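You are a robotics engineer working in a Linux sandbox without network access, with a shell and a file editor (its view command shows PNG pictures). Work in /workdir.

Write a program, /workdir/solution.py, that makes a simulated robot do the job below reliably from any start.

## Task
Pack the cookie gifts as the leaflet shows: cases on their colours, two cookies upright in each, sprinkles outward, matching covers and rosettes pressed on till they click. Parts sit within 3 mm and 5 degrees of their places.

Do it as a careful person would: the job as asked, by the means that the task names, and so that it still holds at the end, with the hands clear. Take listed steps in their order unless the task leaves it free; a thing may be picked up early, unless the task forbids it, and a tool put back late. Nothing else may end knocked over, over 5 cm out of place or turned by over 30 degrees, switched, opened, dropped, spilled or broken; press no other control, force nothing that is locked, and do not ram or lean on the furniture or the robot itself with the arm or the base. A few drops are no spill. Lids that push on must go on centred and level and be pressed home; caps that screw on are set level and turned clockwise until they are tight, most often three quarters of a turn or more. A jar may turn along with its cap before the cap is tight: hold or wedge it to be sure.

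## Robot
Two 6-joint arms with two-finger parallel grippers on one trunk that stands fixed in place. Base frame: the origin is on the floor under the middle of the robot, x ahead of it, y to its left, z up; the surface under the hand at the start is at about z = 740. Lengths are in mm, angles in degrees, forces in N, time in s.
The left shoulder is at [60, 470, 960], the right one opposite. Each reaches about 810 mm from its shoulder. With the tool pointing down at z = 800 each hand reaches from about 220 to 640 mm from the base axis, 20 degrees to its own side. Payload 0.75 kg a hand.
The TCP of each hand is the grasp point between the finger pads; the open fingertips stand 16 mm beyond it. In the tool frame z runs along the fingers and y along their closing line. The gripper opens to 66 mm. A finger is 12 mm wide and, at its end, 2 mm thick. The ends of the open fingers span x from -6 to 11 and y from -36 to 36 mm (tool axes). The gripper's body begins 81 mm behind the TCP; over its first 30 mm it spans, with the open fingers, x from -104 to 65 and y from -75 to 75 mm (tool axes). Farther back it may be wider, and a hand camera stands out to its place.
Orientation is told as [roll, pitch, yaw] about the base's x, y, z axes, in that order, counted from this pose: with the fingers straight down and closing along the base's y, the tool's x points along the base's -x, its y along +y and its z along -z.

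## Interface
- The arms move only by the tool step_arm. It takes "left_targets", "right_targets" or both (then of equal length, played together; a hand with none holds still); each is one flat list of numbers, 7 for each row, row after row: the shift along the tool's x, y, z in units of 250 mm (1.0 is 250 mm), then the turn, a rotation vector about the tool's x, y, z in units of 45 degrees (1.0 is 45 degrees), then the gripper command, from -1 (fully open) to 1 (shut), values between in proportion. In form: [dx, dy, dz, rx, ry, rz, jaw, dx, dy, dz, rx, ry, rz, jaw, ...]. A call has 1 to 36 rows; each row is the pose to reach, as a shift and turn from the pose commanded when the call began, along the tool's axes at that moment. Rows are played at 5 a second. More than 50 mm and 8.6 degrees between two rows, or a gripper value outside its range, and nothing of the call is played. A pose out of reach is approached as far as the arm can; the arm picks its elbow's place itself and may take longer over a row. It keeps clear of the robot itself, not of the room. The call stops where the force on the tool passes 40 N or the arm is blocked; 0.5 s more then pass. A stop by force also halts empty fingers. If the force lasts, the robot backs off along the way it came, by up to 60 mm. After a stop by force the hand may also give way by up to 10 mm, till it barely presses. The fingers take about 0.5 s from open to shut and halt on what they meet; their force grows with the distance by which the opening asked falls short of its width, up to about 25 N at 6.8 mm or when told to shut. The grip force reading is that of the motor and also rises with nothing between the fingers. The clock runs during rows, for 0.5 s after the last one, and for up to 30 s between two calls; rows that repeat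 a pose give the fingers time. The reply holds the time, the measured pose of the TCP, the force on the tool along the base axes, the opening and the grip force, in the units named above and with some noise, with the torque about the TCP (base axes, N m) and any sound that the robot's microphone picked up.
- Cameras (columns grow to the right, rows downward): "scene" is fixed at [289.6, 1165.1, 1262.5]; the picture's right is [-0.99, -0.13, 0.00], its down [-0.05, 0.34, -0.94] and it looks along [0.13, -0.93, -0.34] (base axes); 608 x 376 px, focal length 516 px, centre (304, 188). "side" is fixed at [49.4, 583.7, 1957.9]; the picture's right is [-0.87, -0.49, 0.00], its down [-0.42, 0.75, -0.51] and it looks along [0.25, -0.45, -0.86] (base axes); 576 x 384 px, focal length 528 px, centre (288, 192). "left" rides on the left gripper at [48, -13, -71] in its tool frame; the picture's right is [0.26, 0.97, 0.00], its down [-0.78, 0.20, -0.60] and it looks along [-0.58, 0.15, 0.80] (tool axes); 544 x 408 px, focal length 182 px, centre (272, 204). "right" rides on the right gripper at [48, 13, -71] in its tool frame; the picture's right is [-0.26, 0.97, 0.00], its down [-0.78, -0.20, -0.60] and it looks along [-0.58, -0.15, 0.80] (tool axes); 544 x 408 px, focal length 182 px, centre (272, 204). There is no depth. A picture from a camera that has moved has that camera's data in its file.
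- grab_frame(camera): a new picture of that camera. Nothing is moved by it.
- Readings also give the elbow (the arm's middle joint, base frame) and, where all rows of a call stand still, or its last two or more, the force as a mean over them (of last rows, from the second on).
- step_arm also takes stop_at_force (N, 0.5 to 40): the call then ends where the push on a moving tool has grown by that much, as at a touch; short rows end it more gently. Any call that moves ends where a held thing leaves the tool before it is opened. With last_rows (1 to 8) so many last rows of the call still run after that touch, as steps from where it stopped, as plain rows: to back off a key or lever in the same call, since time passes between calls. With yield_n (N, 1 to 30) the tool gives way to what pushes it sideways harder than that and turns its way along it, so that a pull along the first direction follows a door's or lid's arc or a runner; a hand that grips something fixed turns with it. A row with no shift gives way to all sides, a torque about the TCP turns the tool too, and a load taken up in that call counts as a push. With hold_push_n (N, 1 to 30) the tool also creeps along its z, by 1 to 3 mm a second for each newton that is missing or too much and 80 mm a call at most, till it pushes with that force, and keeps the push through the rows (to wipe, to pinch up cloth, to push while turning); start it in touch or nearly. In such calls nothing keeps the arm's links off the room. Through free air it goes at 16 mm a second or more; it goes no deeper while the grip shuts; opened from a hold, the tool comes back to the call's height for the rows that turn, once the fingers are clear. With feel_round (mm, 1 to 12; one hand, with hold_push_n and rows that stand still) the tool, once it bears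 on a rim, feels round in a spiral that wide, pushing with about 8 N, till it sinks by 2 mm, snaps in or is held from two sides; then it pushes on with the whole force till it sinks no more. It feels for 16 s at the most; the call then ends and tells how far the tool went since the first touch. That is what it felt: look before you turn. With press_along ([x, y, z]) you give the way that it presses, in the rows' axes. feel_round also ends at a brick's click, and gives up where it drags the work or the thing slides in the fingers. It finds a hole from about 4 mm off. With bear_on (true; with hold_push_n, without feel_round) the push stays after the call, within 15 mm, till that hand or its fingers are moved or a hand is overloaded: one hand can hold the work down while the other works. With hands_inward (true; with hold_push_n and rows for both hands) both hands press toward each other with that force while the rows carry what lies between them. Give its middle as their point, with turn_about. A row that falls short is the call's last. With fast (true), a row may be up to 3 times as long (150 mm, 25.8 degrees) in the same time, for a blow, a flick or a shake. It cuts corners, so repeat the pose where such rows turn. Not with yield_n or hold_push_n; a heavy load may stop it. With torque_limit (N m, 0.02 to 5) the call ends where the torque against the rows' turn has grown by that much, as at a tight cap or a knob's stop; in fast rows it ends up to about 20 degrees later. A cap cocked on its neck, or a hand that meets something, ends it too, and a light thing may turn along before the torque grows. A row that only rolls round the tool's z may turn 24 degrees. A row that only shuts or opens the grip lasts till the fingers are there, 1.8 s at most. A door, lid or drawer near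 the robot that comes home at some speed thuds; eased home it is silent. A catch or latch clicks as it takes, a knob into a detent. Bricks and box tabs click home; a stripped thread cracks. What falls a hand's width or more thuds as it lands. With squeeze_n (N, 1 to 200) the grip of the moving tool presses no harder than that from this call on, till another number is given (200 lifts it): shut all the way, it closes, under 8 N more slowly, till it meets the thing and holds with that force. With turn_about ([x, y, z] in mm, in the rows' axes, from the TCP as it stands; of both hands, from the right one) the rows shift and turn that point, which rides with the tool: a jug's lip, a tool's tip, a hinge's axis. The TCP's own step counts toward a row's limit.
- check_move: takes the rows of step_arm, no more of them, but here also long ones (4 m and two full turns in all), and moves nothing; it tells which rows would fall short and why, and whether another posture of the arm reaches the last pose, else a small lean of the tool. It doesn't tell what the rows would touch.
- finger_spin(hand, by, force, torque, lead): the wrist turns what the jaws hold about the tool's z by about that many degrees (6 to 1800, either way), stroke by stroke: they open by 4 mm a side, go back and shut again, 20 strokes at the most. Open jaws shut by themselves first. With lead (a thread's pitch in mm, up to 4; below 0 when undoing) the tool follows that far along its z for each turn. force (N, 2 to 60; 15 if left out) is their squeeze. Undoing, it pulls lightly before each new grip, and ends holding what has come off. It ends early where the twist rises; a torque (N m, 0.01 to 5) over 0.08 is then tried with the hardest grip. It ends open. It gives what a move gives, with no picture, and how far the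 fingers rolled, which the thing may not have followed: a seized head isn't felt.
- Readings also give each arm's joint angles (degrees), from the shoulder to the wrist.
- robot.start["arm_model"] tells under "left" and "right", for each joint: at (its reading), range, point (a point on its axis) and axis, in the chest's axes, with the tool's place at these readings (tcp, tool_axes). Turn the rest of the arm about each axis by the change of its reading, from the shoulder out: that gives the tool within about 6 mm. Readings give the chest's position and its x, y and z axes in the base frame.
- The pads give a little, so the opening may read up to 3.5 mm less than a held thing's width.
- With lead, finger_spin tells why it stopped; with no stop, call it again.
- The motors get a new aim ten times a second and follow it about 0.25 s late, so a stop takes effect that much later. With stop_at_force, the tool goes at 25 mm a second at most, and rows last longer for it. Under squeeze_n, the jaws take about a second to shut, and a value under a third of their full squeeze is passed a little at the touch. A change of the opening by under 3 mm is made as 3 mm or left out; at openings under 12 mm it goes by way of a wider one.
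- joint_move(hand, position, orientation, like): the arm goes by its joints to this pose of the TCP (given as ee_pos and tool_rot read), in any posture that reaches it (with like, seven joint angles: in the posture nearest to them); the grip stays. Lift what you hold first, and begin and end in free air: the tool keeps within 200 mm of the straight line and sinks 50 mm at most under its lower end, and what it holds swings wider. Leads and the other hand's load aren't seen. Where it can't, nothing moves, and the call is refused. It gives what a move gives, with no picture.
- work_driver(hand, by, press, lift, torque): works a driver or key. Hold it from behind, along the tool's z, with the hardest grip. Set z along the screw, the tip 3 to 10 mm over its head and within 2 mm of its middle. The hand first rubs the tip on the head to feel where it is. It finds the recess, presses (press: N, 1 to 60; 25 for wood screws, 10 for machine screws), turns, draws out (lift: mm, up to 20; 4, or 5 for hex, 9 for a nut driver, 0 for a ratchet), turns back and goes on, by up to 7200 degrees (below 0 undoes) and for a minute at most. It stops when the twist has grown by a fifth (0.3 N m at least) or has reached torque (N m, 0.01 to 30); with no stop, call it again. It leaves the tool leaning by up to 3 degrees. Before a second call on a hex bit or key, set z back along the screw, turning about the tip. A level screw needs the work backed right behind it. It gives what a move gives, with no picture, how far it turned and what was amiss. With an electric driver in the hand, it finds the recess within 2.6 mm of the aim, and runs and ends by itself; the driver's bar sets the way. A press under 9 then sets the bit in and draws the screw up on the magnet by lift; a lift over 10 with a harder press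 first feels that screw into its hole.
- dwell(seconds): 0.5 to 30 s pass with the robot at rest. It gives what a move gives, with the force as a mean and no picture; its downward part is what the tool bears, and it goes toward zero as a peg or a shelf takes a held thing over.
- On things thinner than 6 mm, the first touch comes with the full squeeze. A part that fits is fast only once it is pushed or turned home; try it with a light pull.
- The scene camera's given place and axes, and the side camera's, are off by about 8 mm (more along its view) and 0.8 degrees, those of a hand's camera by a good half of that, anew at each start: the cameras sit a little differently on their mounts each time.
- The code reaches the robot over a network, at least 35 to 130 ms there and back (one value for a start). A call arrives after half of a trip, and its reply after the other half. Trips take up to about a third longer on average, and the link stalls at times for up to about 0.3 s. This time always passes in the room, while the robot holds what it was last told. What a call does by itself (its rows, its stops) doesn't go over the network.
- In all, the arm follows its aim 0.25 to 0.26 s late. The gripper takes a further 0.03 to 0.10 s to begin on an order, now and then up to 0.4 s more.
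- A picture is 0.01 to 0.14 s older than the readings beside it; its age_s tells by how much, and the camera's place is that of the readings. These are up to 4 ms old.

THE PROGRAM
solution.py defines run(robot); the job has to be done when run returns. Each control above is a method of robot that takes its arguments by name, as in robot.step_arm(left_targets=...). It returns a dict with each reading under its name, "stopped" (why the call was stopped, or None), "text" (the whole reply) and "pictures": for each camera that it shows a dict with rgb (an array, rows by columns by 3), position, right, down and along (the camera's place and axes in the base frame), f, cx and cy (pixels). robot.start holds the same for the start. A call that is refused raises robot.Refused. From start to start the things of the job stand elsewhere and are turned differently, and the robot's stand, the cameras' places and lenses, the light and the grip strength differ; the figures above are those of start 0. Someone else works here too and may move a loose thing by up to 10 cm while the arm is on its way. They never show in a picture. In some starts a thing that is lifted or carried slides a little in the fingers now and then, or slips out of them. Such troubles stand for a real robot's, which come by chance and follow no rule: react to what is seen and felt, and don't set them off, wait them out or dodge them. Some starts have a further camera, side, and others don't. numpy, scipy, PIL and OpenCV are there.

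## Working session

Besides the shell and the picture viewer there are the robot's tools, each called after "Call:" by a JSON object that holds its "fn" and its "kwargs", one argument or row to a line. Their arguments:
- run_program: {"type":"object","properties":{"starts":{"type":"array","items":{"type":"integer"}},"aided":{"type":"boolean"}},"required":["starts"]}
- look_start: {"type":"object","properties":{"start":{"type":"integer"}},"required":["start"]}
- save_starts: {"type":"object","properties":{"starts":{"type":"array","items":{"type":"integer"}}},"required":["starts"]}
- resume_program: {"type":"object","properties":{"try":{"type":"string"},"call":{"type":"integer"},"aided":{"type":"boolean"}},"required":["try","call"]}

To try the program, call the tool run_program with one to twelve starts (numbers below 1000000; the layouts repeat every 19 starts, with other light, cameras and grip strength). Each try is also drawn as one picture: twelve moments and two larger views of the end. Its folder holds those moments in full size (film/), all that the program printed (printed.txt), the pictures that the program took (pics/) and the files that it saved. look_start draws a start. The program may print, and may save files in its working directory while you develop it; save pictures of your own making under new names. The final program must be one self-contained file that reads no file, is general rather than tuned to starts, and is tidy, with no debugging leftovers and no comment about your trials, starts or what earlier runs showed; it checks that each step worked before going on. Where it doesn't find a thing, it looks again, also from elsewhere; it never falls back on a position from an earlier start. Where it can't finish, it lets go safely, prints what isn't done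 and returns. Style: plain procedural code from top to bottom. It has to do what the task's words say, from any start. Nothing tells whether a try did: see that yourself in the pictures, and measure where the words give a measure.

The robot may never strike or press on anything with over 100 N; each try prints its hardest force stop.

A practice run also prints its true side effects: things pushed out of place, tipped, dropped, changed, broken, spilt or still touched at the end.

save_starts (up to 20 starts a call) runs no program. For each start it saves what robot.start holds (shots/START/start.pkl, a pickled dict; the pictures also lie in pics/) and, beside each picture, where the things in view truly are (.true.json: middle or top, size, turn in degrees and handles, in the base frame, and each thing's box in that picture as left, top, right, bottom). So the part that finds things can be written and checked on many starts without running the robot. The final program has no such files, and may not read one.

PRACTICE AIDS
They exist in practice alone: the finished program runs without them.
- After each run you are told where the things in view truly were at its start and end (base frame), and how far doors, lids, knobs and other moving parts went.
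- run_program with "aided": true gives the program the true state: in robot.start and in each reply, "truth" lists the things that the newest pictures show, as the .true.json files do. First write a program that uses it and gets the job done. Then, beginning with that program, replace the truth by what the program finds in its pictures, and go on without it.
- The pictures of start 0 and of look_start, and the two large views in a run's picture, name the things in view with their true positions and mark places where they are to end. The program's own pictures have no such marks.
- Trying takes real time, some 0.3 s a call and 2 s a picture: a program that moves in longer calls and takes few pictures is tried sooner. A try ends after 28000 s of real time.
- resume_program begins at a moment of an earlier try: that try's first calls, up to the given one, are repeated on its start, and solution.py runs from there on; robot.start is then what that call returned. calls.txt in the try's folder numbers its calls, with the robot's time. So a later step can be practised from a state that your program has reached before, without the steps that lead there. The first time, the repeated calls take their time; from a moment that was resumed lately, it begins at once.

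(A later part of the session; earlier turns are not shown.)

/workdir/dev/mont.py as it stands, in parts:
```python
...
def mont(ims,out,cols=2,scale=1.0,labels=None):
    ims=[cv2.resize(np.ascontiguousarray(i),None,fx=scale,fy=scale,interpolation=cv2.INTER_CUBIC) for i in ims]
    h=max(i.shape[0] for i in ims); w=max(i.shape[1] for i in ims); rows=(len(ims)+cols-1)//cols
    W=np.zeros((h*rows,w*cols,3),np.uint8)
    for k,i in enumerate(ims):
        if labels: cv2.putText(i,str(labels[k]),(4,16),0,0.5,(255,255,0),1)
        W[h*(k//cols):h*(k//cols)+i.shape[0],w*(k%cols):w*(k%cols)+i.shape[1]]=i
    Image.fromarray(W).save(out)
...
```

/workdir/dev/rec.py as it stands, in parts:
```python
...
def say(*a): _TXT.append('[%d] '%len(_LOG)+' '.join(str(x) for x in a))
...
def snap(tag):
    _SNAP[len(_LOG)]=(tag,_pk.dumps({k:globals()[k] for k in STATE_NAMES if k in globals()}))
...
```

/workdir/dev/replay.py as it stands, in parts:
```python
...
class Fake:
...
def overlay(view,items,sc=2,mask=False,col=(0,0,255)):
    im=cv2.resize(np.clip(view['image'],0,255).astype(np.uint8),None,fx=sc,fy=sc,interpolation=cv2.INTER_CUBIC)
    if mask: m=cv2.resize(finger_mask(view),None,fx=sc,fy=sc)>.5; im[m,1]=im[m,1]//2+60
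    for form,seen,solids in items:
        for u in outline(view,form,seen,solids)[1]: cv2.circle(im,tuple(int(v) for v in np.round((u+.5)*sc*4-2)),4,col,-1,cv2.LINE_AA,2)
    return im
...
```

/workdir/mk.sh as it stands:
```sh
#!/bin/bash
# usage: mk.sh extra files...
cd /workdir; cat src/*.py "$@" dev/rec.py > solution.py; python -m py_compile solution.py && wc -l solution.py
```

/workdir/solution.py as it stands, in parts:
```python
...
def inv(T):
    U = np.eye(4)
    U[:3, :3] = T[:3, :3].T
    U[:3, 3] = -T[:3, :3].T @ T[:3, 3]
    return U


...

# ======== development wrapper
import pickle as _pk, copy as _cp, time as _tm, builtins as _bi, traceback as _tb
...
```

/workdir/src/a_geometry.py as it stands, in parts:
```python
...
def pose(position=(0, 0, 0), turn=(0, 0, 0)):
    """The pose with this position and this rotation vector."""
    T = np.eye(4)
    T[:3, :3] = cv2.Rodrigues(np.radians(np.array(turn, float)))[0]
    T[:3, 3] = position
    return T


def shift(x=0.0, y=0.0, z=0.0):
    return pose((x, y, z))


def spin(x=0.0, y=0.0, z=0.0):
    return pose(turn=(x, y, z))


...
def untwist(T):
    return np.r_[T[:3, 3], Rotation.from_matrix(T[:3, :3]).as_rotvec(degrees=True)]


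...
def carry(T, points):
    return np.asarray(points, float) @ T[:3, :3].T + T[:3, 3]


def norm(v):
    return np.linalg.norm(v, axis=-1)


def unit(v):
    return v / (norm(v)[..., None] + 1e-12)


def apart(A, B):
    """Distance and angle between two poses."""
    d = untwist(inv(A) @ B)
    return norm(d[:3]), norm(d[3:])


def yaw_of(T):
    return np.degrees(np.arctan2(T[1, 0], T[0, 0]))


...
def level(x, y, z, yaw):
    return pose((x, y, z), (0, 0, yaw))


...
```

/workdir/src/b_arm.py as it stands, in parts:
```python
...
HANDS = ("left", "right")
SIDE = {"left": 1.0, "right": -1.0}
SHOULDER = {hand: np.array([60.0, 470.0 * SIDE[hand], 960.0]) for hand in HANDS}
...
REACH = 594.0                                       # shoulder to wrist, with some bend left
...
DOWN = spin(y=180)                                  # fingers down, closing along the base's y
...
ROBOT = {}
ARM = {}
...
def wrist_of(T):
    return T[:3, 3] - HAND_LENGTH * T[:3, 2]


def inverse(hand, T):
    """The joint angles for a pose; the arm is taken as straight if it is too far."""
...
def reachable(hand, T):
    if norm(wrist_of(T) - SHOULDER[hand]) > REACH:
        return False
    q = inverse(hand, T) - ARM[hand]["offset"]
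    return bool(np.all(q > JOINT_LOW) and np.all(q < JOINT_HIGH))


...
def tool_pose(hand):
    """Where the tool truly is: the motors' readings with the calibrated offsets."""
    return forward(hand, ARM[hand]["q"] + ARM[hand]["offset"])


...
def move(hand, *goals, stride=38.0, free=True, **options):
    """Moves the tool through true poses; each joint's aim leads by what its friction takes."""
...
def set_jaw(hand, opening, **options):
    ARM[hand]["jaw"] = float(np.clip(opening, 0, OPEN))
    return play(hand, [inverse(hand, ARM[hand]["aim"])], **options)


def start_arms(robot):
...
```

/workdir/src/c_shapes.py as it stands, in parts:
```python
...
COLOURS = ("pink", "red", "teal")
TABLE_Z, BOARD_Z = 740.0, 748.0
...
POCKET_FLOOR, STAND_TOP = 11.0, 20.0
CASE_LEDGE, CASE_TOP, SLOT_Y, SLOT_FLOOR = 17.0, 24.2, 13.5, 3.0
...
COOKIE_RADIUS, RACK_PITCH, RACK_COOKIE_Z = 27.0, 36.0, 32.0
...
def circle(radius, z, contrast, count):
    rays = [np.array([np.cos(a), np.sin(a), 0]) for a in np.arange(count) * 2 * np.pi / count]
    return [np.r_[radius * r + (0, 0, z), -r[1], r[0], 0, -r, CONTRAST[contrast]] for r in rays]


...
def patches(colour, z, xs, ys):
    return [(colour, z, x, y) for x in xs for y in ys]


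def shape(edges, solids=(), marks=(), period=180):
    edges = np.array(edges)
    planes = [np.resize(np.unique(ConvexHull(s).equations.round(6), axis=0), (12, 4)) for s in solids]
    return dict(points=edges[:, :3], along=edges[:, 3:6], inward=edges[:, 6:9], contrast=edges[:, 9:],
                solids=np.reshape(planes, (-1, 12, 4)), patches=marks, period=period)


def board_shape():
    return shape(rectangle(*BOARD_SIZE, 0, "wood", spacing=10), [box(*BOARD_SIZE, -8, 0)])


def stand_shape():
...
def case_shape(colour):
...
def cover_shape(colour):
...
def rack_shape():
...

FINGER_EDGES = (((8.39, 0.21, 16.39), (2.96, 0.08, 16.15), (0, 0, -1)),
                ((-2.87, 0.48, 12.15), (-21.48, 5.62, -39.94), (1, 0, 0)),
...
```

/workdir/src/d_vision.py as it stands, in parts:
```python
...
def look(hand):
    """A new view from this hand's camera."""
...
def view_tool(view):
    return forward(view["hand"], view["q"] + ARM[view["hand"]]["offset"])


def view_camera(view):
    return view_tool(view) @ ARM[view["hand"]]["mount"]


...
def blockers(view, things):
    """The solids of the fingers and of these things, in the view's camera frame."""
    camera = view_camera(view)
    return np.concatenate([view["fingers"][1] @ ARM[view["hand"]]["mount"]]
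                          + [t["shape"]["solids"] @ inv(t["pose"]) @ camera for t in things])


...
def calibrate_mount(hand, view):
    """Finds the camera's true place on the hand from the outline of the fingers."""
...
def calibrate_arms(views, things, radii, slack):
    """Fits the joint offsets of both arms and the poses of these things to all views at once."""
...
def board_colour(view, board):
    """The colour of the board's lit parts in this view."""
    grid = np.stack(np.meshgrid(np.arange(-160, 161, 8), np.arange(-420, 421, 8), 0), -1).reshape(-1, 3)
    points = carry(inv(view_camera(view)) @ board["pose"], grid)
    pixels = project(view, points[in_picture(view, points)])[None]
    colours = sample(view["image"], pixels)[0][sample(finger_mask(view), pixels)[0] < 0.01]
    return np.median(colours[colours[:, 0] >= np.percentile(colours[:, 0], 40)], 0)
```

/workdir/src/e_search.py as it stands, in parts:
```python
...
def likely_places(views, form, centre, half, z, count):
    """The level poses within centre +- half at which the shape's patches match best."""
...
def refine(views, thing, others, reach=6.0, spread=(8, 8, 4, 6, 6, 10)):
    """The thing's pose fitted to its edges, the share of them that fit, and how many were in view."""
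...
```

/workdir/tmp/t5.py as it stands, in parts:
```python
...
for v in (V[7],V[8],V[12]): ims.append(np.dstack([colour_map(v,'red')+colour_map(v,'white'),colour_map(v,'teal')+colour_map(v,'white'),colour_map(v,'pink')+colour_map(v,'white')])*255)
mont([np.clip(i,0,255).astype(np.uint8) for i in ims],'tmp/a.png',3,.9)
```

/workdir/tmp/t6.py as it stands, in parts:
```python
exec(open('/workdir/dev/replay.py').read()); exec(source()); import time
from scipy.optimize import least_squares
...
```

```bash
cd /workdir; python - <<'E'
s=open('src/c_shapes.py').read()
s=s.replace('''FINGER_EDGES = (''','''def cookie_shape():
    """Upright, with its sprinkles toward +y."""
    upright = pose((0, 0, COOKIE_RADIUS), (90, 0, 0))
    edges = []
    for side in (-1, 1):
        for e in circle(COOKIE_RADIUS - 1, 4 * side, "any", 44):
            ways = np.array([e[3:6], e[6:9] - (0, 0, side)]) @ upright[:3, :3].T
            edges.append(np.r_[carry(upright, e[:3]), ways.ravel(), e[9:]])
    hull = [carry(upright, e[:3]) for side in (-1, 1) for e in circle(COOKIE_RADIUS - 1, 3.9 * side, "any", 10)]
    marks = patches("icing", 50, (-16, -8, 0, 8, 16), (-1.5, 1.5)) + patches("not icing", 50, (-12, 0, 12), (-11, 11))
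    return shape(edges, [np.array(hull)], marks)


def rosette_shape():
    edges = circle(16, 5, "gold", 40) + circle(3.75, 15, "any", 12)
    hull = [e[:3] for e in circle(15, 0, "any", 5) + circle(9, 14, "any", 5)]
    marks = [("gold", 8, *e[:2]) for e in circle(12, 0, "any", 12) + circle(6, 0, "any", 6)]
    marks += [("not gold", 4, *e[:2]) for e in circle(24, 0, "any", 12)]
    return shape(edges, [np.array(hull)], marks, 7.5)


FINGER_EDGES = (''')
open('src/c_shapes.py','w').write(s)
E
cat > src/f_scene.py <<'E'


# ---------------------------------------------------------------- the scene

THINGS = {}
FLAT, ANY_WAY = [0, 1, 5], [0, 1, 2, 3, 4, 5]       # the directions in which a thing may have moved
SAFE_Z = 915.0
# Where the left hand looks from: position, yaw, lean and the way it leans. The right hand mirrors it.
SURVEY = ((430, 200, 990, 60, 10, 0), (330, 330, 1000, 0, -10, 0), (540, 420, 1000, 0, 12, 0),
          (440, 120, 1010, 0, 3, -40), (540, 100, 960, -85, 20, -40), (400, 60, 980, -120, 5, -50))


def leaning(x, y, z, yaw, lean=0.0, toward=0.0):
    """A tool pose whose fingers point down and by lean toward the given bearing."""
    return pose((x, y, z), carry(spin(z=toward), (0, -lean, 0))) @ spin(z=yaw) @ DOWN


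def pulled_in(hand, T):
    """The pose, drawn level toward the shoulder as far as the arm's reach demands."""
    d = wrist_of(T) - SHOULDER[hand]
    excess = norm(d[:2]) - np.sqrt(REACH ** 2 - d[2] ** 2)
    return shift(*(-max(excess, 0) * unit(d[:2]))) @ T


def travel(hand, goal):
    """Moves to a pose by way of a height that clears everything, once the other hand is away."""
    other = HANDS[1 - HANDS.index(hand)]
    if SIDE[other] * tool_pose(other)[1, 3] < 400 and abs(goal[1, 3]) < 400:
        travel(other, leaning(260, SIDE[other] * 490, 1000, 0))
    start = tool_pose(hand)
    far, turned = apart(start, goal)
    over = [pulled_in(hand, shift(z=SAFE_Z - T[2, 3]) @ T) for T in (start, goal) if T[2, 3] < SAFE_Z - 10]
    return move(hand, *(over if far > 25 or turned > 15 else []), goal)


def add_thing(name, kind, form, place, colour=None):
    THINGS[name] = dict(name=name, kind=kind, colour=colour, shape=form, pose=place,
                        free=FLAT if kind in ("board", "stand", "rack", "case") else ANY_WAY)
    return THINGS[name]


def others(*things):
    return [t for t in THINGS.values() if t["kind"] != "board" and all(t is not u for u in things)]


def survey():
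    """Looks over the table with both hands, calibrates the arms on it and returns the views."""
    views = []
    for hand in HANDS:
        s = SIDE[hand]
        for x, y, z, yaw, lean, toward in SURVEY:
            travel(hand, leaning(x, s * y, z, s * yaw, lean, s * toward))
            views.append(look(hand))
        calibrate_mount(hand, views[-1])
    board = add_thing("board", "board", board_shape(), level(450, 20, BOARD_Z, 0))
    for radii in ((90, 90, 60, 60, 40, 40, 25, 15), (15, 8, 4, 2.5)):
        calibrate_arms(views, [board], radii, (40, 80, 0, 0, 0, 2))
    for hand in HANDS:
        own = [view for view in views if view["hand"] == hand]
        gain = BOARD_COLOUR / np.median([board_colour(view, board) for view in own], 0)
        ARM[hand]["gain"] = ARM[hand]["gain"] * gain
        for view in own:
            view["image"] *= gain.astype(np.float32)
    return views


def find_all(views):
    def places(form, count):
        return likely_places(views, form, THINGS["board"]["pose"][:2, 3], (260, 560), BOARD_Z, count)

    def best(form, free):
        fits = [(score + f["share"], f["pose"]) for score, place in places(form, 3)
                for f in [refine(views, dict(shape=form, pose=place, free=free), [])]]
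        return max(fits, key=lambda f: f[0])[1]

    add_thing("stand", "stand", stand_shape(), best(stand_shape(), FLAT))
    for k, (_, place) in enumerate(places(rack_shape(), 2)):
        add_thing(f"rack {k}", "rack", rack_shape(), place)
    for colour in COLOURS:
        add_thing(colour + " case", "case", case_shape(colour), places(case_shape(colour), 1)[0][1], colour)
    calibrate_arms(views, list(THINGS.values()), (8, 5, 3, 2.5, 2.5), (10, 10, 0, 0, 0, 5))
    for colour in COLOURS:
        add_thing(colour + " cover", "cover", cover_shape(colour), best(cover_shape(colour), ANY_WAY), colour)
    for k, (_, place) in enumerate(places(rosette_shape(), 3)):
        add_thing(f"rosette {k}", "rosette", rosette_shape(), place)
    for k in range(6):
        rack = THINGS[f"rack {k // 3}"]["pose"]
        rack = rack @ spin(z=180 * (rack[0, 1] > 0))
        add_thing(f"cookie {k}", "cookie", cookie_shape(), rack @ shift(0, (k % 3 - 1) * RACK_PITCH, 5))
E
cat > dev/xlib.py <<'E'

def settle(hand,T,tol=0.6,tries=5):
    for k in range(tries):
        move(hand,T); e=(tool_pose(hand)@shift(3,0,25))[:3,3]-(T@shift(3,0,25))[:3,3]
        if norm(e[:2])<tol and abs(e[2])<1.5: break
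    say('settle',k+1,e); return e
def grip(z,flip,lean,x=0,y=0): return shift(x,y,z+5.5*abs(np.sin(np.radians(lean))))@spin(z=flip)@spin(y=lean)@DOWN@shift(-3,0,-16)
def update(hand,t,**kw):
    v=look(hand); f=refine([v],t,others(t),**kw); say('update',t['name'],untwist(inv(t['pose'])@f['pose']),'share %.2f'%f['share'],f['seen']); t['pose']=f['pose']; return v
def choose(hands,pick,places,z,back=55):
    best=None
    for hand in hands:
      for flip in(0,180):
        for lean in range(-45,46,3):
            g=grip(z,flip,lean)
            for pl in places:
                if all(reachable(hand,P@g@shift(z=-b)) for P in(pick,pl) for b in(0,back)):
                    c=abs(lean)+.01*abs(inverse(hand,pick@g)[5]-inverse(hand,pl@g)[5])
                    if best is None or c<best[0]: best=(c,hand,g,pl,flip,lean)
    say('choose',best[1],best[4:]); return best[1:4]
def st(tag,hand,r,goal=None):
    say(tag,'w',r[hand+'_width'],'gf',r[hand+'_grip_force'],'F',r[hand+'_ft_force'],r['stopped'],'' if goal is None else ('err',(tool_pose(hand)[:3,3]-goal[:3,3]).round(1).tolist()),[k+':'+str(r[k]) for k in r if 'sound' in k or 'heard' in k])
def tru(name,near=None):
    ts=[t for t in (ROBOT['truth'] or []) if all(w in t['name'] for w in name.split())]
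    if near is not None: ts=sorted(ts,key=lambda t:norm(np.array(t['centre'][:2])-near[:2,3]))[:1]
    say('   truth',[(t['centre'],t['yaw'],t['tilt'],t['foot_top_z']) for t in ts])
def take(hand,t,g,opening,squeeze):
    ARM[hand]['jaw']=opening
    travel(hand,t['pose']@g@shift(z=-55)); update(hand,t)
    move(hand,t['pose']@g@shift(z=-28),stride=12); update(hand,t)
    move(hand,t['pose']@g,stride=10); settle(hand,t['pose']@g,1.0,3); look(hand)
    r=set_jaw(hand,0,squeeze_n=squeeze); st('shut',hand,r,t['pose']@g); t['held']=inv(tool_pose(hand))@t['pose']
    r=move(hand,shift(z=45)@tool_pose(hand),stride=10); st('lift',hand,r); inhand(hand,t)
def inhand(hand,t,fit=None):
    t['pose']=tool_pose(hand)@t['held']; v=look(hand)
    f=refine([v],dict(t,free=ANY_WAY),[],4,(3,1.5,3,2,4,2)); say('inhand',untwist(inv(t['pose'])@f['pose']),'share %.2f'%f['share'],f['seen'],f['doubt'])
    if t['kind'] in('case','cover'): t['pose']=f['pose']; t['held']=inv(view_tool(v))@f['pose']
    return v
def over(hand,t,base,rel,h):
    travel(hand,shift(z=h+25)@base['pose']@rel@inv(t['held']))
    for hh in (h+8,h+2):
        v=inhand(hand,t); f=refine([v],base,others(base)); say('base',untwist(inv(base['pose'])@f['pose']),'share %.2f'%f['share'],f['seen'],f['doubt']); base['pose']=f['pose']
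        G=base['pose']@rel@inv(t['held']); move(hand,shift(z=hh)@G,stride=8)
    settle(hand,shift(z=h+2)@G); look(hand); return G
E
cat > dev/x2.py <<'E'

def run(robot):
    start_arms(robot); find_all(survey()); snap('found')
    for t in THINGS.values(): say(t['name'],t['pose'][:3,3],'%.1f'%yaw_of(t['pose']))
    S=THINGS['stand']; h='right'
    g=grip(13.5,90,0,x=46)
    ARM[h]['jaw']=36
    travel(h,S['pose']@g@shift(z=-50)); update(h,S); tru('stand')
    move(h,S['pose']@g,stride=10); settle(h,S['pose']@g,1.5,3)
    r=set_jaw(h,0,squeeze_n=200); st('shut',h,r); S['held']=inv(tool_pose(h))@S['pose']
    goal=level(348,0,BOARD_Z,-90)@inv(S['held'])
    r=move(h,goal,stride=10); st('drag',h,r,goal); settle(h,goal,1.5,2); S['pose']=level(348,0,BOARD_Z,-90); update(h,S); tru('stand')
    set_jaw(h,36); move(h,shift(z=60)@tool_pose(h),stride=15); update(h,S); tru('stand'); snap('dragged')
    C=THINGS['pink case']; rels=[shift(-92,0,POCKET_FLOOR)@spin(z=a) for a in(0,180)]
    h,g,pl=choose(HANDS,C['pose'],[S['pose']@r for r in rels],9.5); rel=inv(S['pose'])@pl
    take(h,C,g,66,200); tru('pink case')
    G=over(h,C,S,rel,9); snap('case over')
    for z in(7,4,0,-2): r=move(h,shift(z=z)@G,stride=3,free=False); st('down %d'%z,h,r,G)
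    look(h); tru('pink case'); tru('stand')
    r=set_jaw(h,66); st('open',h,r,G); move(h,tool_pose(h)@shift(z=-50),stride=12); C['pose']=S['pose']@rel; update(h,C); tru('pink case'); snap('case in')
    for s in(1,-1):
        K=min([t for t in THINGS.values() if t['kind']=='cookie' and t['pose'][0,3]>420 and t['pose'][1,3]>0],key=lambda t:t['pose'][0,3]); K['free']=FLAT
        rel=shift(0,s*SLOT_Y,SLOT_FLOOR)@spin(z=0 if s>0 else 180)
        h,g,pl=choose(['left'],K['pose'],[C['pose']@rel],38)
        take(h,K,g,22,5); tru('gift cookie',K['pose'])
        G=over(h,K,C,rel,20)
        for z in(14,7,3,0,-1.5): r=move(h,shift(z=z)@G,stride=3,free=False); st('down %d'%z,h,r,G)
        look(h); tru('gift cookie',G)
        r=set_jaw(h,16); st('open',h,r,G); move(h,shift(z=40)@tool_pose(h),stride=8); K['pose']=C['pose']@rel; look(h); tru('gift cookie',G); snap('cookie in')
E
./mk.sh dev/xlib.py dev/x2.py
```

```text
861 solution.py
```

Call:
{"fn": "run_program", "kwargs": {
  "starts": [6],
  "aided": true
}}

```text
start 6: the program ran to its end; ended at 183 s after 127 calls; force stops 0; side effects: cg cookie broken; picture: runs/007_start6/film.png
truly, at the start (base frame, mm): gift display stand middle [491.0, -22.0, 758.0], turned -89.0 degrees; pink cookie case middle [351.0, -278.0, 760.0], turned 77.0 degrees; gift cookie middle [460.0, 208.0, 780.0], turned -89.0 degrees; gift cookie middle [470.0, -252.0, 780.0], turned -89.0 degrees; red cookie case middle [333.0, 218.0, 760.0], turned 43.0 degrees; gift cookie middle [496.0, 208.0, 780.0], turned -89.0 degrees; gift cookie middle [506.0, -252.0, 780.0], turned -89.0 degrees; teal cookie case middle [594.0, 76.0, 760.0], turned 69.0 degrees; gift cookie middle [532.0, 209.0, 780.0], turned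 -89.0 degrees; gift cookie middle [542.0, -251.0, 780.0], turned -89.0 degrees; pink striped cover middle [379.0, -374.0, 774.0], turned -82.0 degrees; gold rosette middle [352.0, 318.0, 755.0], turned 29.0 degrees; red striped cover middle [627.0, -295.0, 774.0], turned 154.0 degrees; gold rosette middle [609.0, 249.0, 755.0], turned -157.0 degrees; teal striped cover middle [349.0, -479.0, 770.0], turned 174.0 degrees; gold rosette middle [626.0, 337.0, 755.0], turned -45.0 degrees
truly, at the end (base frame, mm): gift display stand middle [351.0, -3.0, 758.0], turned -91.0 degrees; pink cookie case middle [352.0, 88.0, 776.0], turned 89.0 degrees; gift cookie middle [-8404.0, 1100.0, -60000.0], turned -89.0 degrees; gift cookie middle [470.0, -252.0, 780.0], turned -89.0 degrees; red cookie case middle [333.0, 218.0, 760.0], turned 43.0 degrees; gift cookie middle [369.0, 88.0, 791.0], turned 89.0 degrees; gift cookie middle [506.0, -252.0, 780.0], turned -89.0 degrees; teal cookie case middle [594.0, 76.0, 760.0], turned 69.0 degrees; gift cookie middle [532.0, 209.0, 780.0], turned -89.0 degrees; gift cookie middle [542.0, -251.0, 780.0], turned -89.0 degrees; pink striped cover middle [379.0, -374.0, 774.0], turned -82.0 degrees; gold rosette middle [352.0, 318.0, 755.0], turned 29.0 degrees; red striped cover middle [627.0, -295.0, 774.0], turned 154.0 degrees; gold rosette middle [610.0, 249.0, 755.0], turned -157.0 degrees; teal striped cover middle [350.0, -479.0, 770.0], turned 174.0 degrees; gold rosette middle [626.0, 337.0, 755.0], turned -45.0 degrees
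```

```bash
cd /workdir; cat > sy.sh <<'E'
#!/bin/bash
# sy.sh run [from] [to]
sed -n "${2:-1},${3:-9999}p" /workdir/runs/$1/say.txt | sed 's/  */ /g;s/\[ /[/g;s/ \]/]/g;s/ None//;s/ \[\]$//;s/\.0,/,/g;s/\.0\]/]/g' | cut -c1-${W:-170}
E
chmod +x sy.sh; ./sy.sh 007_start6 14
```

```text
[28] cookie 0 [541.22 -253.23 753.] 90.9
[28] cookie 1 [505.22 -253.78 753.] 90.9
[28] cookie 2 [469.23 -254.32 753.] 90.9
[28] cookie 3 [533.79 206.84 753.] 90.9
[28] cookie 4 [497.8 206.28 753.] 90.9
[28] cookie 5 [461.8 205.72 753.] 90.9
[30] update stand [0.08 -0.06 0. 0. 0. -0.21] share 0.78 224
[30] truth [([491, -22, 758], -89, 0, [748, 768])]
[32] settle 1 [0.15 -0.93 -0.4]
[33] shut w 18.9 gf 31.6 F [14.9, 13.4, 0.1]
[34] drag w 18.9 gf 32.2 F [7.2, 6.4, -0.1] ('err', [7.4, -4.8, -0.8])
[36] settle 2 [2.49 -3.49 -1.05]
[37] update stand [3.96 -0.89 0. 0. 0. 0.78] share 0.33 132
[37] truth [([351, -4, 758], -91, 0, [748, 768])]
[40] update stand [0.88 -1.54 0. 0. 0. 0.14] share 0.38 251
[40] truth [([351, -4, 758], -91, 0, [748, 768])]
[40] choose right (180, 9)
[42] update pink case [-1.07 -0.25 0. 0. 0. -0.11] share 0.93 198
[44] update pink case [-0.03 0.05 0. 0. 0. -0.02] share 0.96 188
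[46] settle 1 [-0.33 0.73 0.15]
[48] shut w 48.5 gf 31.5 F [0.3, -1, 4.1] ('err', [-1.3, 0.3, -0.4])
[49] lift w 48.5 gf 32.3 F [-0.1, 0.7, -5.9]
[50] inhand [-0.79 1.15 -0.18 -1.01 1.18 -0.08] share 0.80 171 [0.18 0.27 0.18 0.75 0.59 0.2]
[50] truth [([349, -277, 804], 78, 0, [792, 816])]
[52] inhand [-1.58 -0.65 -0.66 -0.87 -0.32 -0.18] share 0.84 171 [0.22 0.32 0.21 0.84 0.66 0.18]
[52] base [-0.98 1.77 0. 0. 0. 0.1] share 0.42 261 [0.4 0.32 0.18]
[54] inhand [-1.46 -0.48 -0.36 -0.82 -0.38 -0.12] share 0.80 171 [0.19 0.25 0.2 0.69 0.55 0.18]
[54] base [-0.31 0.63 0. 0. 0. -0.34] share 0.40 297 [0.45 0.18 0.11]
[60] settle 5 [-1.18 0.16 0.08]
[62] down 7 w 48.5 gf 31.5 F [-5.6, -10, 2.2] ('err', [-0.5, 0.6, 7.6])
[63] down 4 w 48.5 gf 31.9 F [3.8, 6.3, 7.7] ('err', [0.9, 0.7, 6.5])
[64] down 0 w 48.5 gf 32.9 F [0, 0.3, 11] ('err', [1.3, 0.9, 6.5])
[65] down -2 w 48.5 gf 32.2 F [2.4, 2.7, 13.8] ('err', [2.3, 1, 5.9])
[66] truth [([348, 90, 779], 91, 2, [766, 792])]
[66] truth [([351, -3, 758], -91, 0, [748, 768])]
[67] open w 65.5 gf 0.0 F [-6.7, -13.6, 3.2] ('err', [2.5, 2, 0.5])
[69] update pink case [-0.88 -3.43 0. 0. 0. -2.3] share 0.57 198
[69] truth [([349, 89, 776], 90, 10, [760, 792])]
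[69] choose left (180, 0)
[72] update cookie 5 [-0.06 -0.22 0. 0. 0. 0.13] share 0.59 51
[74] update cookie 5 [-0.18 -0.05 0. 0. 0. -0.3] share 0.66 50
[77] settle 2 [-0.63 0.1 -0.75]
[79] shut w 6.1 gf 17.6 F [0.1, 1, 1.8] ('err', [-0.6, 0.5, -1]) ['heard:crash']
[80] lift w 6.1 gf 17.3 F [0.1, -0.7, -4.7]
[81] inhand [-0.28 0.55 -0.11 0.19 -0.23 -0.05] share 0.50 32 [1.66 0.53 2.73 0.97 3.41 1.42]
[81] truth [([496, 208, 780], -89, 90, [753, 807])]
[83] inhand [0.21 0.11 -0.03 -0.26 0.18 0.37] share 0.30 33 [2.03 0.5 2.87 0.68 3.55 1.46]
[83] base [0.47 -1.61 0. 0. 0. 0.86] share 0.80 171 [0.13 0.14 0.37]
[85] inhand [0.26 0.4 -0.6 -0.29 0.23 0.04] share 0.39 33 [1.95 0.74 2.79 1.11 3.51 1.72]
[85] base [-0.19 0.18 0. 0. 0. 0.48] share 0.66 150 [0.13 0.17 0.4]
[88] settle 2 [0.33 0.35 -0.45]
[90] down 14 w 6.1 gf 17.7 F [0.6, -1.7, 2.6] ('err', [0.4, 0.5, 14.8])
[91] down 7 w 6.1 gf 17.8 F [1.4, -1.5, 2.9] ('err', [0.4, 0.2, 7.1])
[92] down 3 w 6.1 gf 18.0 F [0.6, -1, 2.2] ('err', [0.5, 0.3, 3.6])
[93] down 0 w 6.1 gf 17.2 F [-0.6, -0.4, 3.1] ('err', [-0, 1, -0.2])
[94] down -1 w 6.1 gf 17.8 F [-3.7, 4.9, 1.9] ('err', [0.3, 0.5, -2])
[95] truth [([496, 208, 780], -89, 90, [753, 807])]
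[96] open w 16.0 gf 0.0 F [0.8, -1.6, 0.6] ('err', [0.2, 0.4, -2.1])
[98] truth [([496, 208, 780], -89, 90, [753, 807])]
[98] choose left (0, 0)
[101] update cookie 4 [0.46 0.2 0. 0. 0. 0.01] share 0.71 51
[103] update cookie 4 [-1.72 -0.24 0. 0. 0. -0.04] share 0.66 50
[106] settle 2 [-0.47 0.52 -0.15]
[108] shut w 7.8 gf 11.4 F [-0.5, 0.2, -1] ('err', [-0, -0.4, 1.5])
[109] lift w 7.8 gf 11.1 F [0.8, 0.5, -6]
[110] inhand [-0.2 -0.38 -0.69 0.3 -0.17 0.26] share 0.61 38 [1.64 0.37 1.45 0.61 3.4 1.03]
[110] truth [([498, 208, 824], -89, 89, [797, 852])]
[113] inhand [-0.11 0.19 -0.4 0.78 -0.1 -0.03] share 0.61 41 [1.63 0.73 2.6 0.88 3.4 1.07]
[113] base [0.41 0.55 0. 0. 0. -1.31] share 0.81 125 [0.14 0.2 0.47]
[115] inhand [-0.11 0.46 -0.75 1.16 -0.09 -0.04] share 0.59 41 [1.63 0.48 1.61 0.64 3.4 1.]
[115] base [-0.08 -0.29 0. 0. 0. -0.04] share 0.64 109 [0.14 0.21 0.48]
[117] settle 1 [0.22 0.09 -0.9]
[119] down 14 w 7.8 gf 11.1 F [0.2, -0.9, 2.5] ('err', [0.8, 0.1, 14.8])
[120] down 7 w 7.8 gf 11.8 F [1, -1, 2.2] ('err', [0.5, 0.4, 8])
[121] down 3 w 7.8 gf 11.5 F [-1.1, 1.3, 2.5] ('err', [0, 1, 2.3])
[122] down 0 w 7.8 gf 11.5 F [-7, 7.7, 5.1] ('err', [1.2, 0.1, 1.8])
[123] down -1 w 7.8 gf 11.2 F [-7.3, 8.3, 6.4] ('err', [1.7, -1, 2])
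[124] truth [([366, 88, 792], 88, 92, [764, 820])]
[125] open w 15.8 gf 0.1 F [1.3, -2.1, 1] ('err', [1.2, -1.2, 2])
[127] truth [([369, 88, 791], 89, 99, [764, 819])]
```

```bash
cd /workdir; cat >> dev/replay.py <<'E'
TXT=[]
def say(*a): TXT.append(' '.join(str(x) for x in a))
def snap(tag): pass
def replay(run,upto=None,src=None):
    """Runs the run's own program on its log; every refine is recorded in FITS."""
    global FITS,F
    s=src or open(run+'/solution.py').read().split('# ======== development wrapper')[0]; exec(s,globals()); FITS=[]; F=Fake(run); rf=refine; lk=look; ROBOT['truth']=None
    if upto: F.log=F.log[:upto]
    def refine2(views,thing,oth,*a,**k):
        f=rf(views,thing,oth,*a,**k); FITS.append(dict(n=views[-1].get('n'),views=views,thing=dict(thing),others=[dict(o) for o in oth],fit=f)); return f
    def look2(h): v=lk(h); v['n']=F.n; VIEWS[F.n]=v; return v
    globals().update(refine=refine2,look=look2,VIEWS={})
    try: globals()['run'](F)
    except End as e: print('replay:',e)
    globals().update(refine=rf,look=lk)
def showfit(n,sc=1.4,crop=(0,0,544,300)):
    v=VIEWS[n]; it=[(f['thing']['shape'],inv(view_camera(v))@f['fit']['pose'],blockers(v,f['others'])) for f in FITS if f['n']==n]
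    im=overlay(v,it,sc); c=[int(x*sc) for x in crop]; return im[c[1]:c[3],c[0]:c[2]]
E
cat > tmp/t7.py <<'E'
exec(open('/workdir/dev/replay.py').read())
replay('runs/007_start6'); ns=[30,37,40,50,54,78]
mont([showfit(n) for n in ns],'tmp/a.png',2,1,ns)
print(F.log[78][2]['text'])
E
python tmp/t7.py
```

```text
time: 123.4
left_ee_pos: [461.4, 206.0, 804.2]
left_tool_rot: [0.1, 1.3, -88.5]
left_ft_force: [0.1, 1.0, 1.8]
left_mean force: [-0.29, -0.15, 1.97]
left_moment: [-0.15, -0.05, 0.05]
left_width: 6.1
left_grip_force: 17.6
left_joint angles: [33.8, 37.2, 0.0, 84.9, -1.4, 58.6, -54.0]
left_elbow: [250.1, 343.1, 1163.0]
right_ee_pos: [265.0, -492.7, 1003.2]
right_tool_rot: [-2.4, -0.8, 0.2]
right_ft_force: [1.4, 0.0, -1.3]
right_mean force: [1.69, 0.28, -1.86]
right_moment: [0.04, -0.12, -0.02]
right_width: 65.5
right_grip_force: 0.1
right_joint angles: [-4.1, -29.0, 0.0, 128.3, -2.4, 79.8, -3.9]
right_elbow: [-32.8, -463.0, 1251.0]
left joints allow a turn about the tool's z of: [120.0, -230.0]
chest position: [0.2, -0.1, 960.0]
chest axes: [[1.0, 0.0, 0.0], [0.0, 1.0, 0.0], [0.0, 0.0, 1.0]]
heard: crash
```

View /workdir/tmp/a.png

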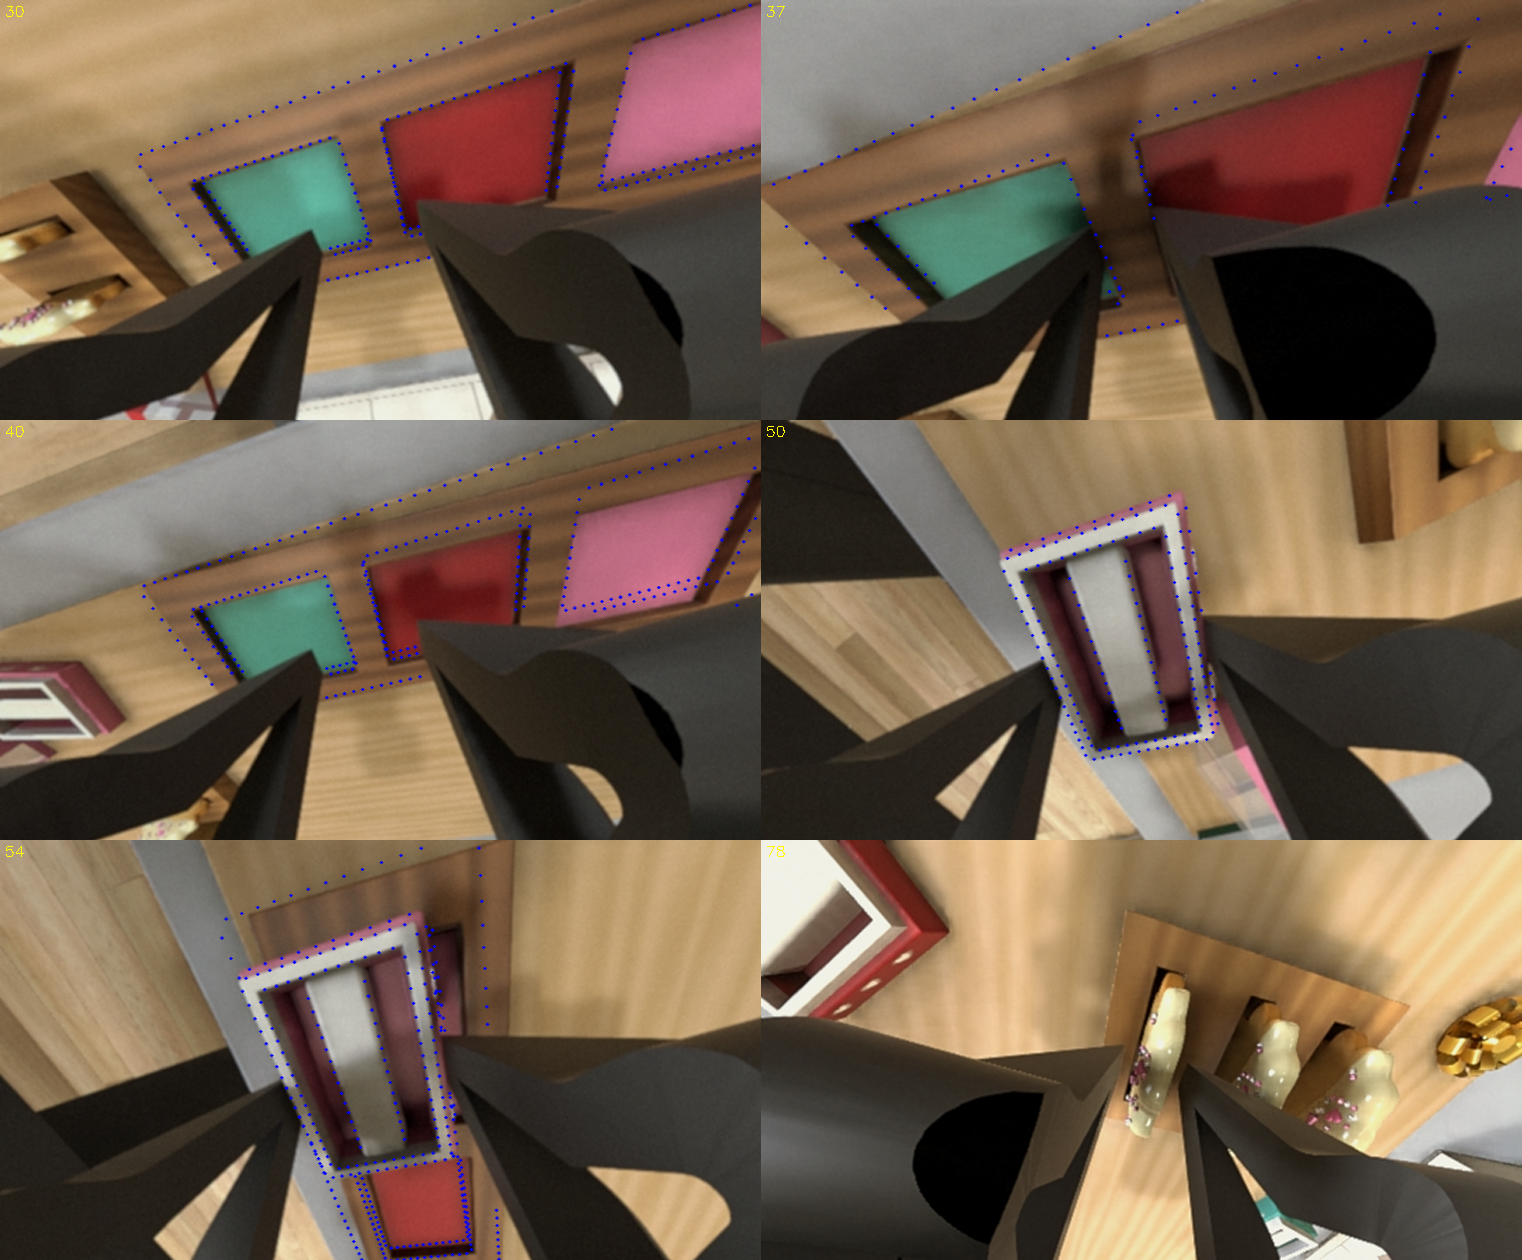

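```bash
cd /workdir; cat > tmp/t7.py <<'E'
exec(open('/workdir/dev/replay.py').read())
replay('runs/007_start6'); ns=[81,107,110,118,124,127]
mont([overlay(VIEWS[n],[],1.2,n in(107,))[:400,80:600] for n in ns],'tmp/a.png',3,1,ns)
for i in (78,107): print(F.log[i][1], F.log[i][2]['time']-F.log[i-2][2]['time'])
E
python tmp/t7.py
```

```text
{'left_targets': [0.0, 0.0, 0.0, 1.978657882920387e-16, 1.7264172589398667e-16, 1.442569816815956e-16, 1.0], 'squeeze_n': 5} 1.8000000000000114
{'left_targets': [-2.2737367544323206e-16, 0.0, 0.0, -2.648990888521794e-16, -1.8046564170958422e-16, -1.6549504890259053e-16, 1.0], 'squeeze_n': 5} 1.5999999999999943
```

View /workdir/tmp/a.png

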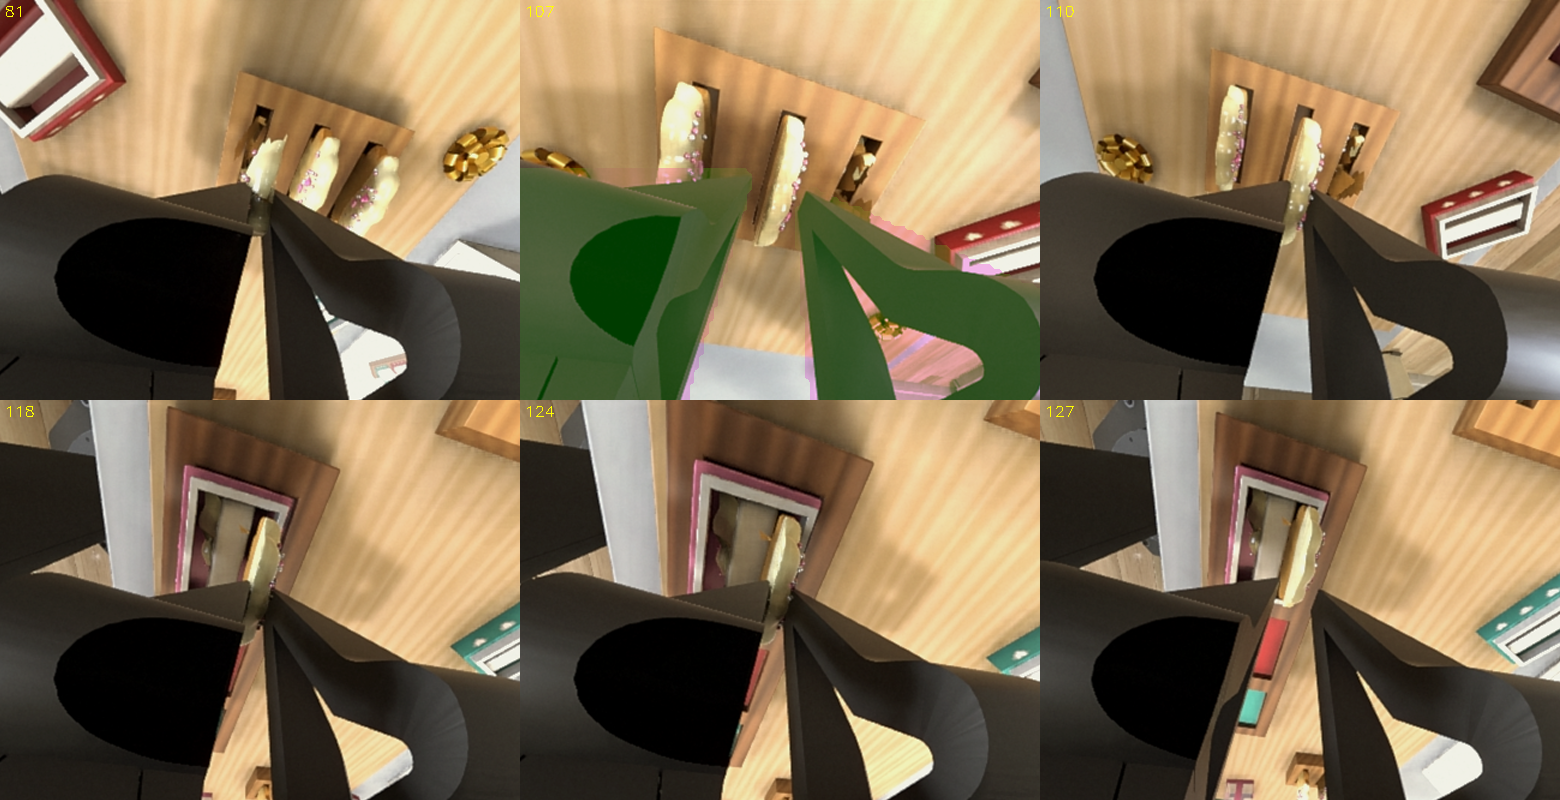

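```bash
cd /workdir; cat > dev/mkres.py <<'E'
import sys,pickle,base64,zlib
D=pickle.load(open(f'/workdir/runs/{sys.argv[1]}/log.pkl','rb')); base=len(open(f'/workdir/runs/{sys.argv[1]}/calls.txt').read().strip().split('\n'))-len(D['log'])
print({k+base:v[0] for k,v in D['snap'].items()})
if len(sys.argv)>2:
    b=base64.b64encode(zlib.compress(D['snap'][int(sys.argv[2])-base][1])).decode()
    open('/workdir/dev/state.py','w').write(f'''
def resume(robot):
    import pickle,base64,zlib
    ROBOT['link']=robot
    for k,v in pickle.loads(zlib.decompress(base64.b64decode("{b}"))).items(): globals()[k].update(v)
    if 'reshape' in globals():
        for t in THINGS.values(): reshape(t)
''')
E
cat >> dev/xlib.py <<'E'
def reshape(t): t['shape']=globals()[t['kind']+'_shape'](*([t['colour']] if t['colour'] else []))
E
python dev/mkres.py 007_start6 28; cat > dev/x3.py <<'E'

def run(robot):
    resume(robot)
    for h,names in(('left',(5,4,3)),('right',(2,1,0))):
      for i,k in enumerate(names):
        K=THINGS[f'cookie {k}']; K['free']=FLAT; g=grip(38,180 if h=='left' else 0,0); ARM[h]['jaw']=22
        travel(h,K['pose']@g@shift(z=-30)); update(h,K); move(h,K['pose']@g,stride=10); settle(h,K['pose']@g,0.7,4); G=K['pose']@g
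        def dw(tag,r):
            st(tag,h,r,G); return 'heard' in r
        if i==0:
            dw('12',set_jaw(h,12))
            for w in(7,6,5,4,3,2,0):
                if dw(w,set_jaw(h,w)): break
        if i==1:
            for n in(2,3,4,6,8,10,13,16,20,25):
                if dw(n,set_jaw(h,0,squeeze_n=n)): break
        if i==2:
            for n in range(3):
                if dw('sq4',set_jaw(h,0,squeeze_n=4)): break
                set_jaw(h,20)
            else:
                set_jaw(h,0,squeeze_n=4)
                for z in(2,4,6,9,12):
                    if dw('push %d'%z,move(h,shift(z=-z)@G,stride=2,free=False)): break
                look(h)
        set_jaw(h,22); move(h,shift(z=40)@G)
E
./mk.sh dev/xlib.py dev/state.py dev/x3.py
```

```text
{28: 'found', 40: 'dragged', 61: 'case over', 69: 'case in', 98: 'cookie in', 127: 'cookie in'}
866 solution.py
```

Call:
{"fn": "resume_program", "kwargs": {
  "try": "runs/007_start6",
  "call": 28
}}

```text
start 6: the program ran to its end; ended at 139 s after 73 calls; force stops 0; side effects: cg cookie broken; cg cookie broken; cg cookie broken; cg cookie broken; cg cookie broken; cg cookie broken; picture: runs/008_start6/film.png
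truly, at the start (base frame, mm): gift display stand middle [491.0, -22.0, 758.0], turned -89.0 degrees; pink cookie case middle [351.0, -278.0, 760.0], turned 77.0 degrees; gift cookie middle [460.0, 208.0, 780.0], turned -89.0 degrees; gift cookie middle [470.0, -252.0, 780.0], turned -89.0 degrees; red cookie case middle [333.0, 218.0, 760.0], turned 43.0 degrees; gift cookie middle [496.0, 208.0, 780.0], turned -89.0 degrees; gift cookie middle [506.0, -252.0, 780.0], turned -89.0 degrees; teal cookie case middle [594.0, 76.0, 760.0], turned 69.0 degrees; gift cookie middle [532.0, 209.0, 780.0], turned -89.0 degrees; gift cookie middle [542.0, -251.0, 780.0], turned -89.0 degrees; pink striped cover middle [379.0, -374.0, 774.0], turned -82.0 degrees; gold rosette middle [352.0, 318.0, 755.0], turned 29.0 degrees; red striped cover middle [627.0, -295.0, 774.0], turned 154.0 degrees; gold rosette middle [609.0, 249.0, 755.0], turned -157.0 degrees; teal striped cover middle [349.0, -479.0, 770.0], turned 174.0 degrees; gold rosette middle [626.0, 337.0, 755.0], turned -45.0 degrees
truly, at the end (base frame, mm): gift display stand middle [491.0, -22.0, 758.0], turned -89.0 degrees; pink cookie case middle [351.0, -278.0, 760.0], turned 77.0 degrees; gift cookie middle [-8404.0, 1100.0, -60000.0], turned -89.0 degrees; gift cookie middle [467.0, -252.0, 780.0], turned -90.0 degrees; red cookie case middle [333.0, 218.0, 760.0], turned 43.0 degrees; gift cookie middle [-8404.0, 4100.0, -60000.0], turned -91.0 degrees; gift cookie middle [504.0, -252.0, 780.0], turned -90.0 degrees; teal cookie case middle [594.0, 76.0, 760.0], turned 69.0 degrees; gift cookie middle [-8404.0, 7100.0, -60000.0], turned -90.0 degrees; gift cookie middle [539.0, -252.0, 780.0],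 turned -90.0 degrees; pink striped cover middle [379.0, -374.0, 774.0], turned -82.0 degrees; gold rosette middle [352.0, 318.0, 755.0], turned 29.0 degrees; red striped cover middle [628.0, -295.0, 774.0], turned 154.0 degrees; gold rosette middle [610.0, 249.0, 755.0], turned -157.0 degrees; teal striped cover middle [350.0, -479.0, 770.0], turned 174.0 degrees; gold rosette middle [626.0, 337.0, 755.0], turned -45.0 degrees
```

```bash
cd /workdir; ./sy.sh 008_start6 | grep -v update; python - <<'E'
import pickle
D=pickle.load(open('runs/008_start6/log.pkl','rb'))
t=None
for n,k,r in D['log']:
    if n=='step_arm' and len(list(k.values())[0])==7: print('%.1f'%(r['time']-t),end=' ')
    t=r.get('time',t)
E
```

```text
[5] settle 1 [0.63 -0.28 -0.34]
[6] 12 w 12.2 gf 0.1 F [-3.1, 1.7, 0] ('err', [0.7, -0.4, -0.3])
[7] 7 w 8.0 gf 5.5 F [-3.9, 1, 1.3] ('err', [0.7, -0.6, -0.3])
[8] 6 w 6.5 gf 21.0 F [-5, 3.2, 1.2] ('err', [1.1, 0, -0.3]) ['heard:crash']
[15] settle 2 [0.16 -0.22 0.27]
[16] 2 w 8.4 gf 4.1 F [-5.6, 4.1, 0.8] ('err', [1, -1.3, -0])
[17] 3 w 8.4 gf 3.8 F [-6.1, 3.7, 0.9] ('err', [1, -1.4, -0])
[18] 4 w 8.4 gf 4.0 F [-6.1, 2.5, 0.6] ('err', [1, -1.4, -0])
[19] 6 w 8.4 gf 3.1 F [-5.9, 3, 1.2] ('err', [1, -1.4, -0.1])
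[20] 8 w 6.1 gf 17.8 F [-3.9, 3.3, 1.2] ('err', [0.9, -1.6, -0.1]) ['heard:crash']
[27] settle 2 [0.26 -0.48 0.29]
[28] sq4 w 6.5 gf 18.9 F [-10.4, 6.1, 1.4] ('err', [-0.1, -1, -0]) ['heard:crash']
[36] settle 2 [-0.01 -0.01 0.51]
[37] 12 w 12.4 gf 0.0 F [3, 0.6, -3.9] ('err', [1.4, 0.6, 1.6])
[38] 7 w 8.2 gf 4.2 F [1.8, 1.9, 0.1] ('err', [1.3, 0.6, 1.7])
[39] 6 w 7.3 gf 23.0 F [2, 0.4, -0.3] ('err', [1.3, 0.6, 2])
[40] 5 w 7.3 gf 22.9 F [1.9, 0.9, -0.6] ('err', [1.3, 0.6, 2.1])
[41] 4 w 7.3 gf 22.9 F [1.9, 1.6, 0.4] ('err', [1.5, 0.7, 2.7])
[42] 3 w 7.3 gf 27.4 F [1.8, 1.5, 0.4] ('err', [1.5, 0.7, 2.8]) ['heard:crash']
[51] settle 4 [-2.21 -0.64 -0.83]
[52] 2 w 7.6 gf 18.1 F [0.3, 0.6, -1.3] ('err', [-1.9, -0.6, -0.3])
[53] 3 w 7.6 gf 17.7 F [1.2, 1.2, 0.5] ('err', [-2, -0.7, -0.2])
[54] 4 w 7.6 gf 18.3 F [1.1, 0.4, 0.1] ('err', [-1.9, -0.7, -0])
[55] 6 w 7.6 gf 18.2 F [2.1, 1.1, 0.5] ('err', [-1.9, -0.7, 0.1])
[56] 8 w 7.6 gf 18.7 F [0.3, 0.9, 0.7] ('err', [-1.8, -0.6, 0.3])
[57] 10 w 7.6 gf 18.2 F [1.9, 1.9, -0.1] ('err', [-1.5, -0.8, 0.5])
[58] 13 w 7.6 gf 18.6 F [1.9, 0.7, -0.3] ('err', [-1.5, -0.8, 0.7])
[59] 16 w 7.6 gf 18.4 F [0.9, 1.4, 0.4] ('err', [-1.4, -0.8, 0.8])
[60] 20 w 7.6 gf 17.9 F [1.5, 0.6, -0.9] ('err', [-1.4, -0.7, 0.9])
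[61] 25 w 7.3 gf 26.9 F [7.9, 3.8, -0.4] ('err', [-1.4, -0.8, 1]) ['heard:crash']
[70] settle 4 [0.24 -0.25 -0.12]
[71] sq4 w 7.6 gf 19.6 F [3.8, 1.6, -0.3] ('err', [-0.1, -0.2, 0.3]) ['heard:crash']
1.0 0.9 0.8 1.2 1.5 0.8 0.7 0.7 0.8 1.3 1.8 2.2 1.0 0.7 0.9 0.8 0.7 0.8 0.9 1.7 0.8 0.8 0.8 0.7 0.7 0.8 0.7 0.8 0.7 0.9 1.8 0.9 
```

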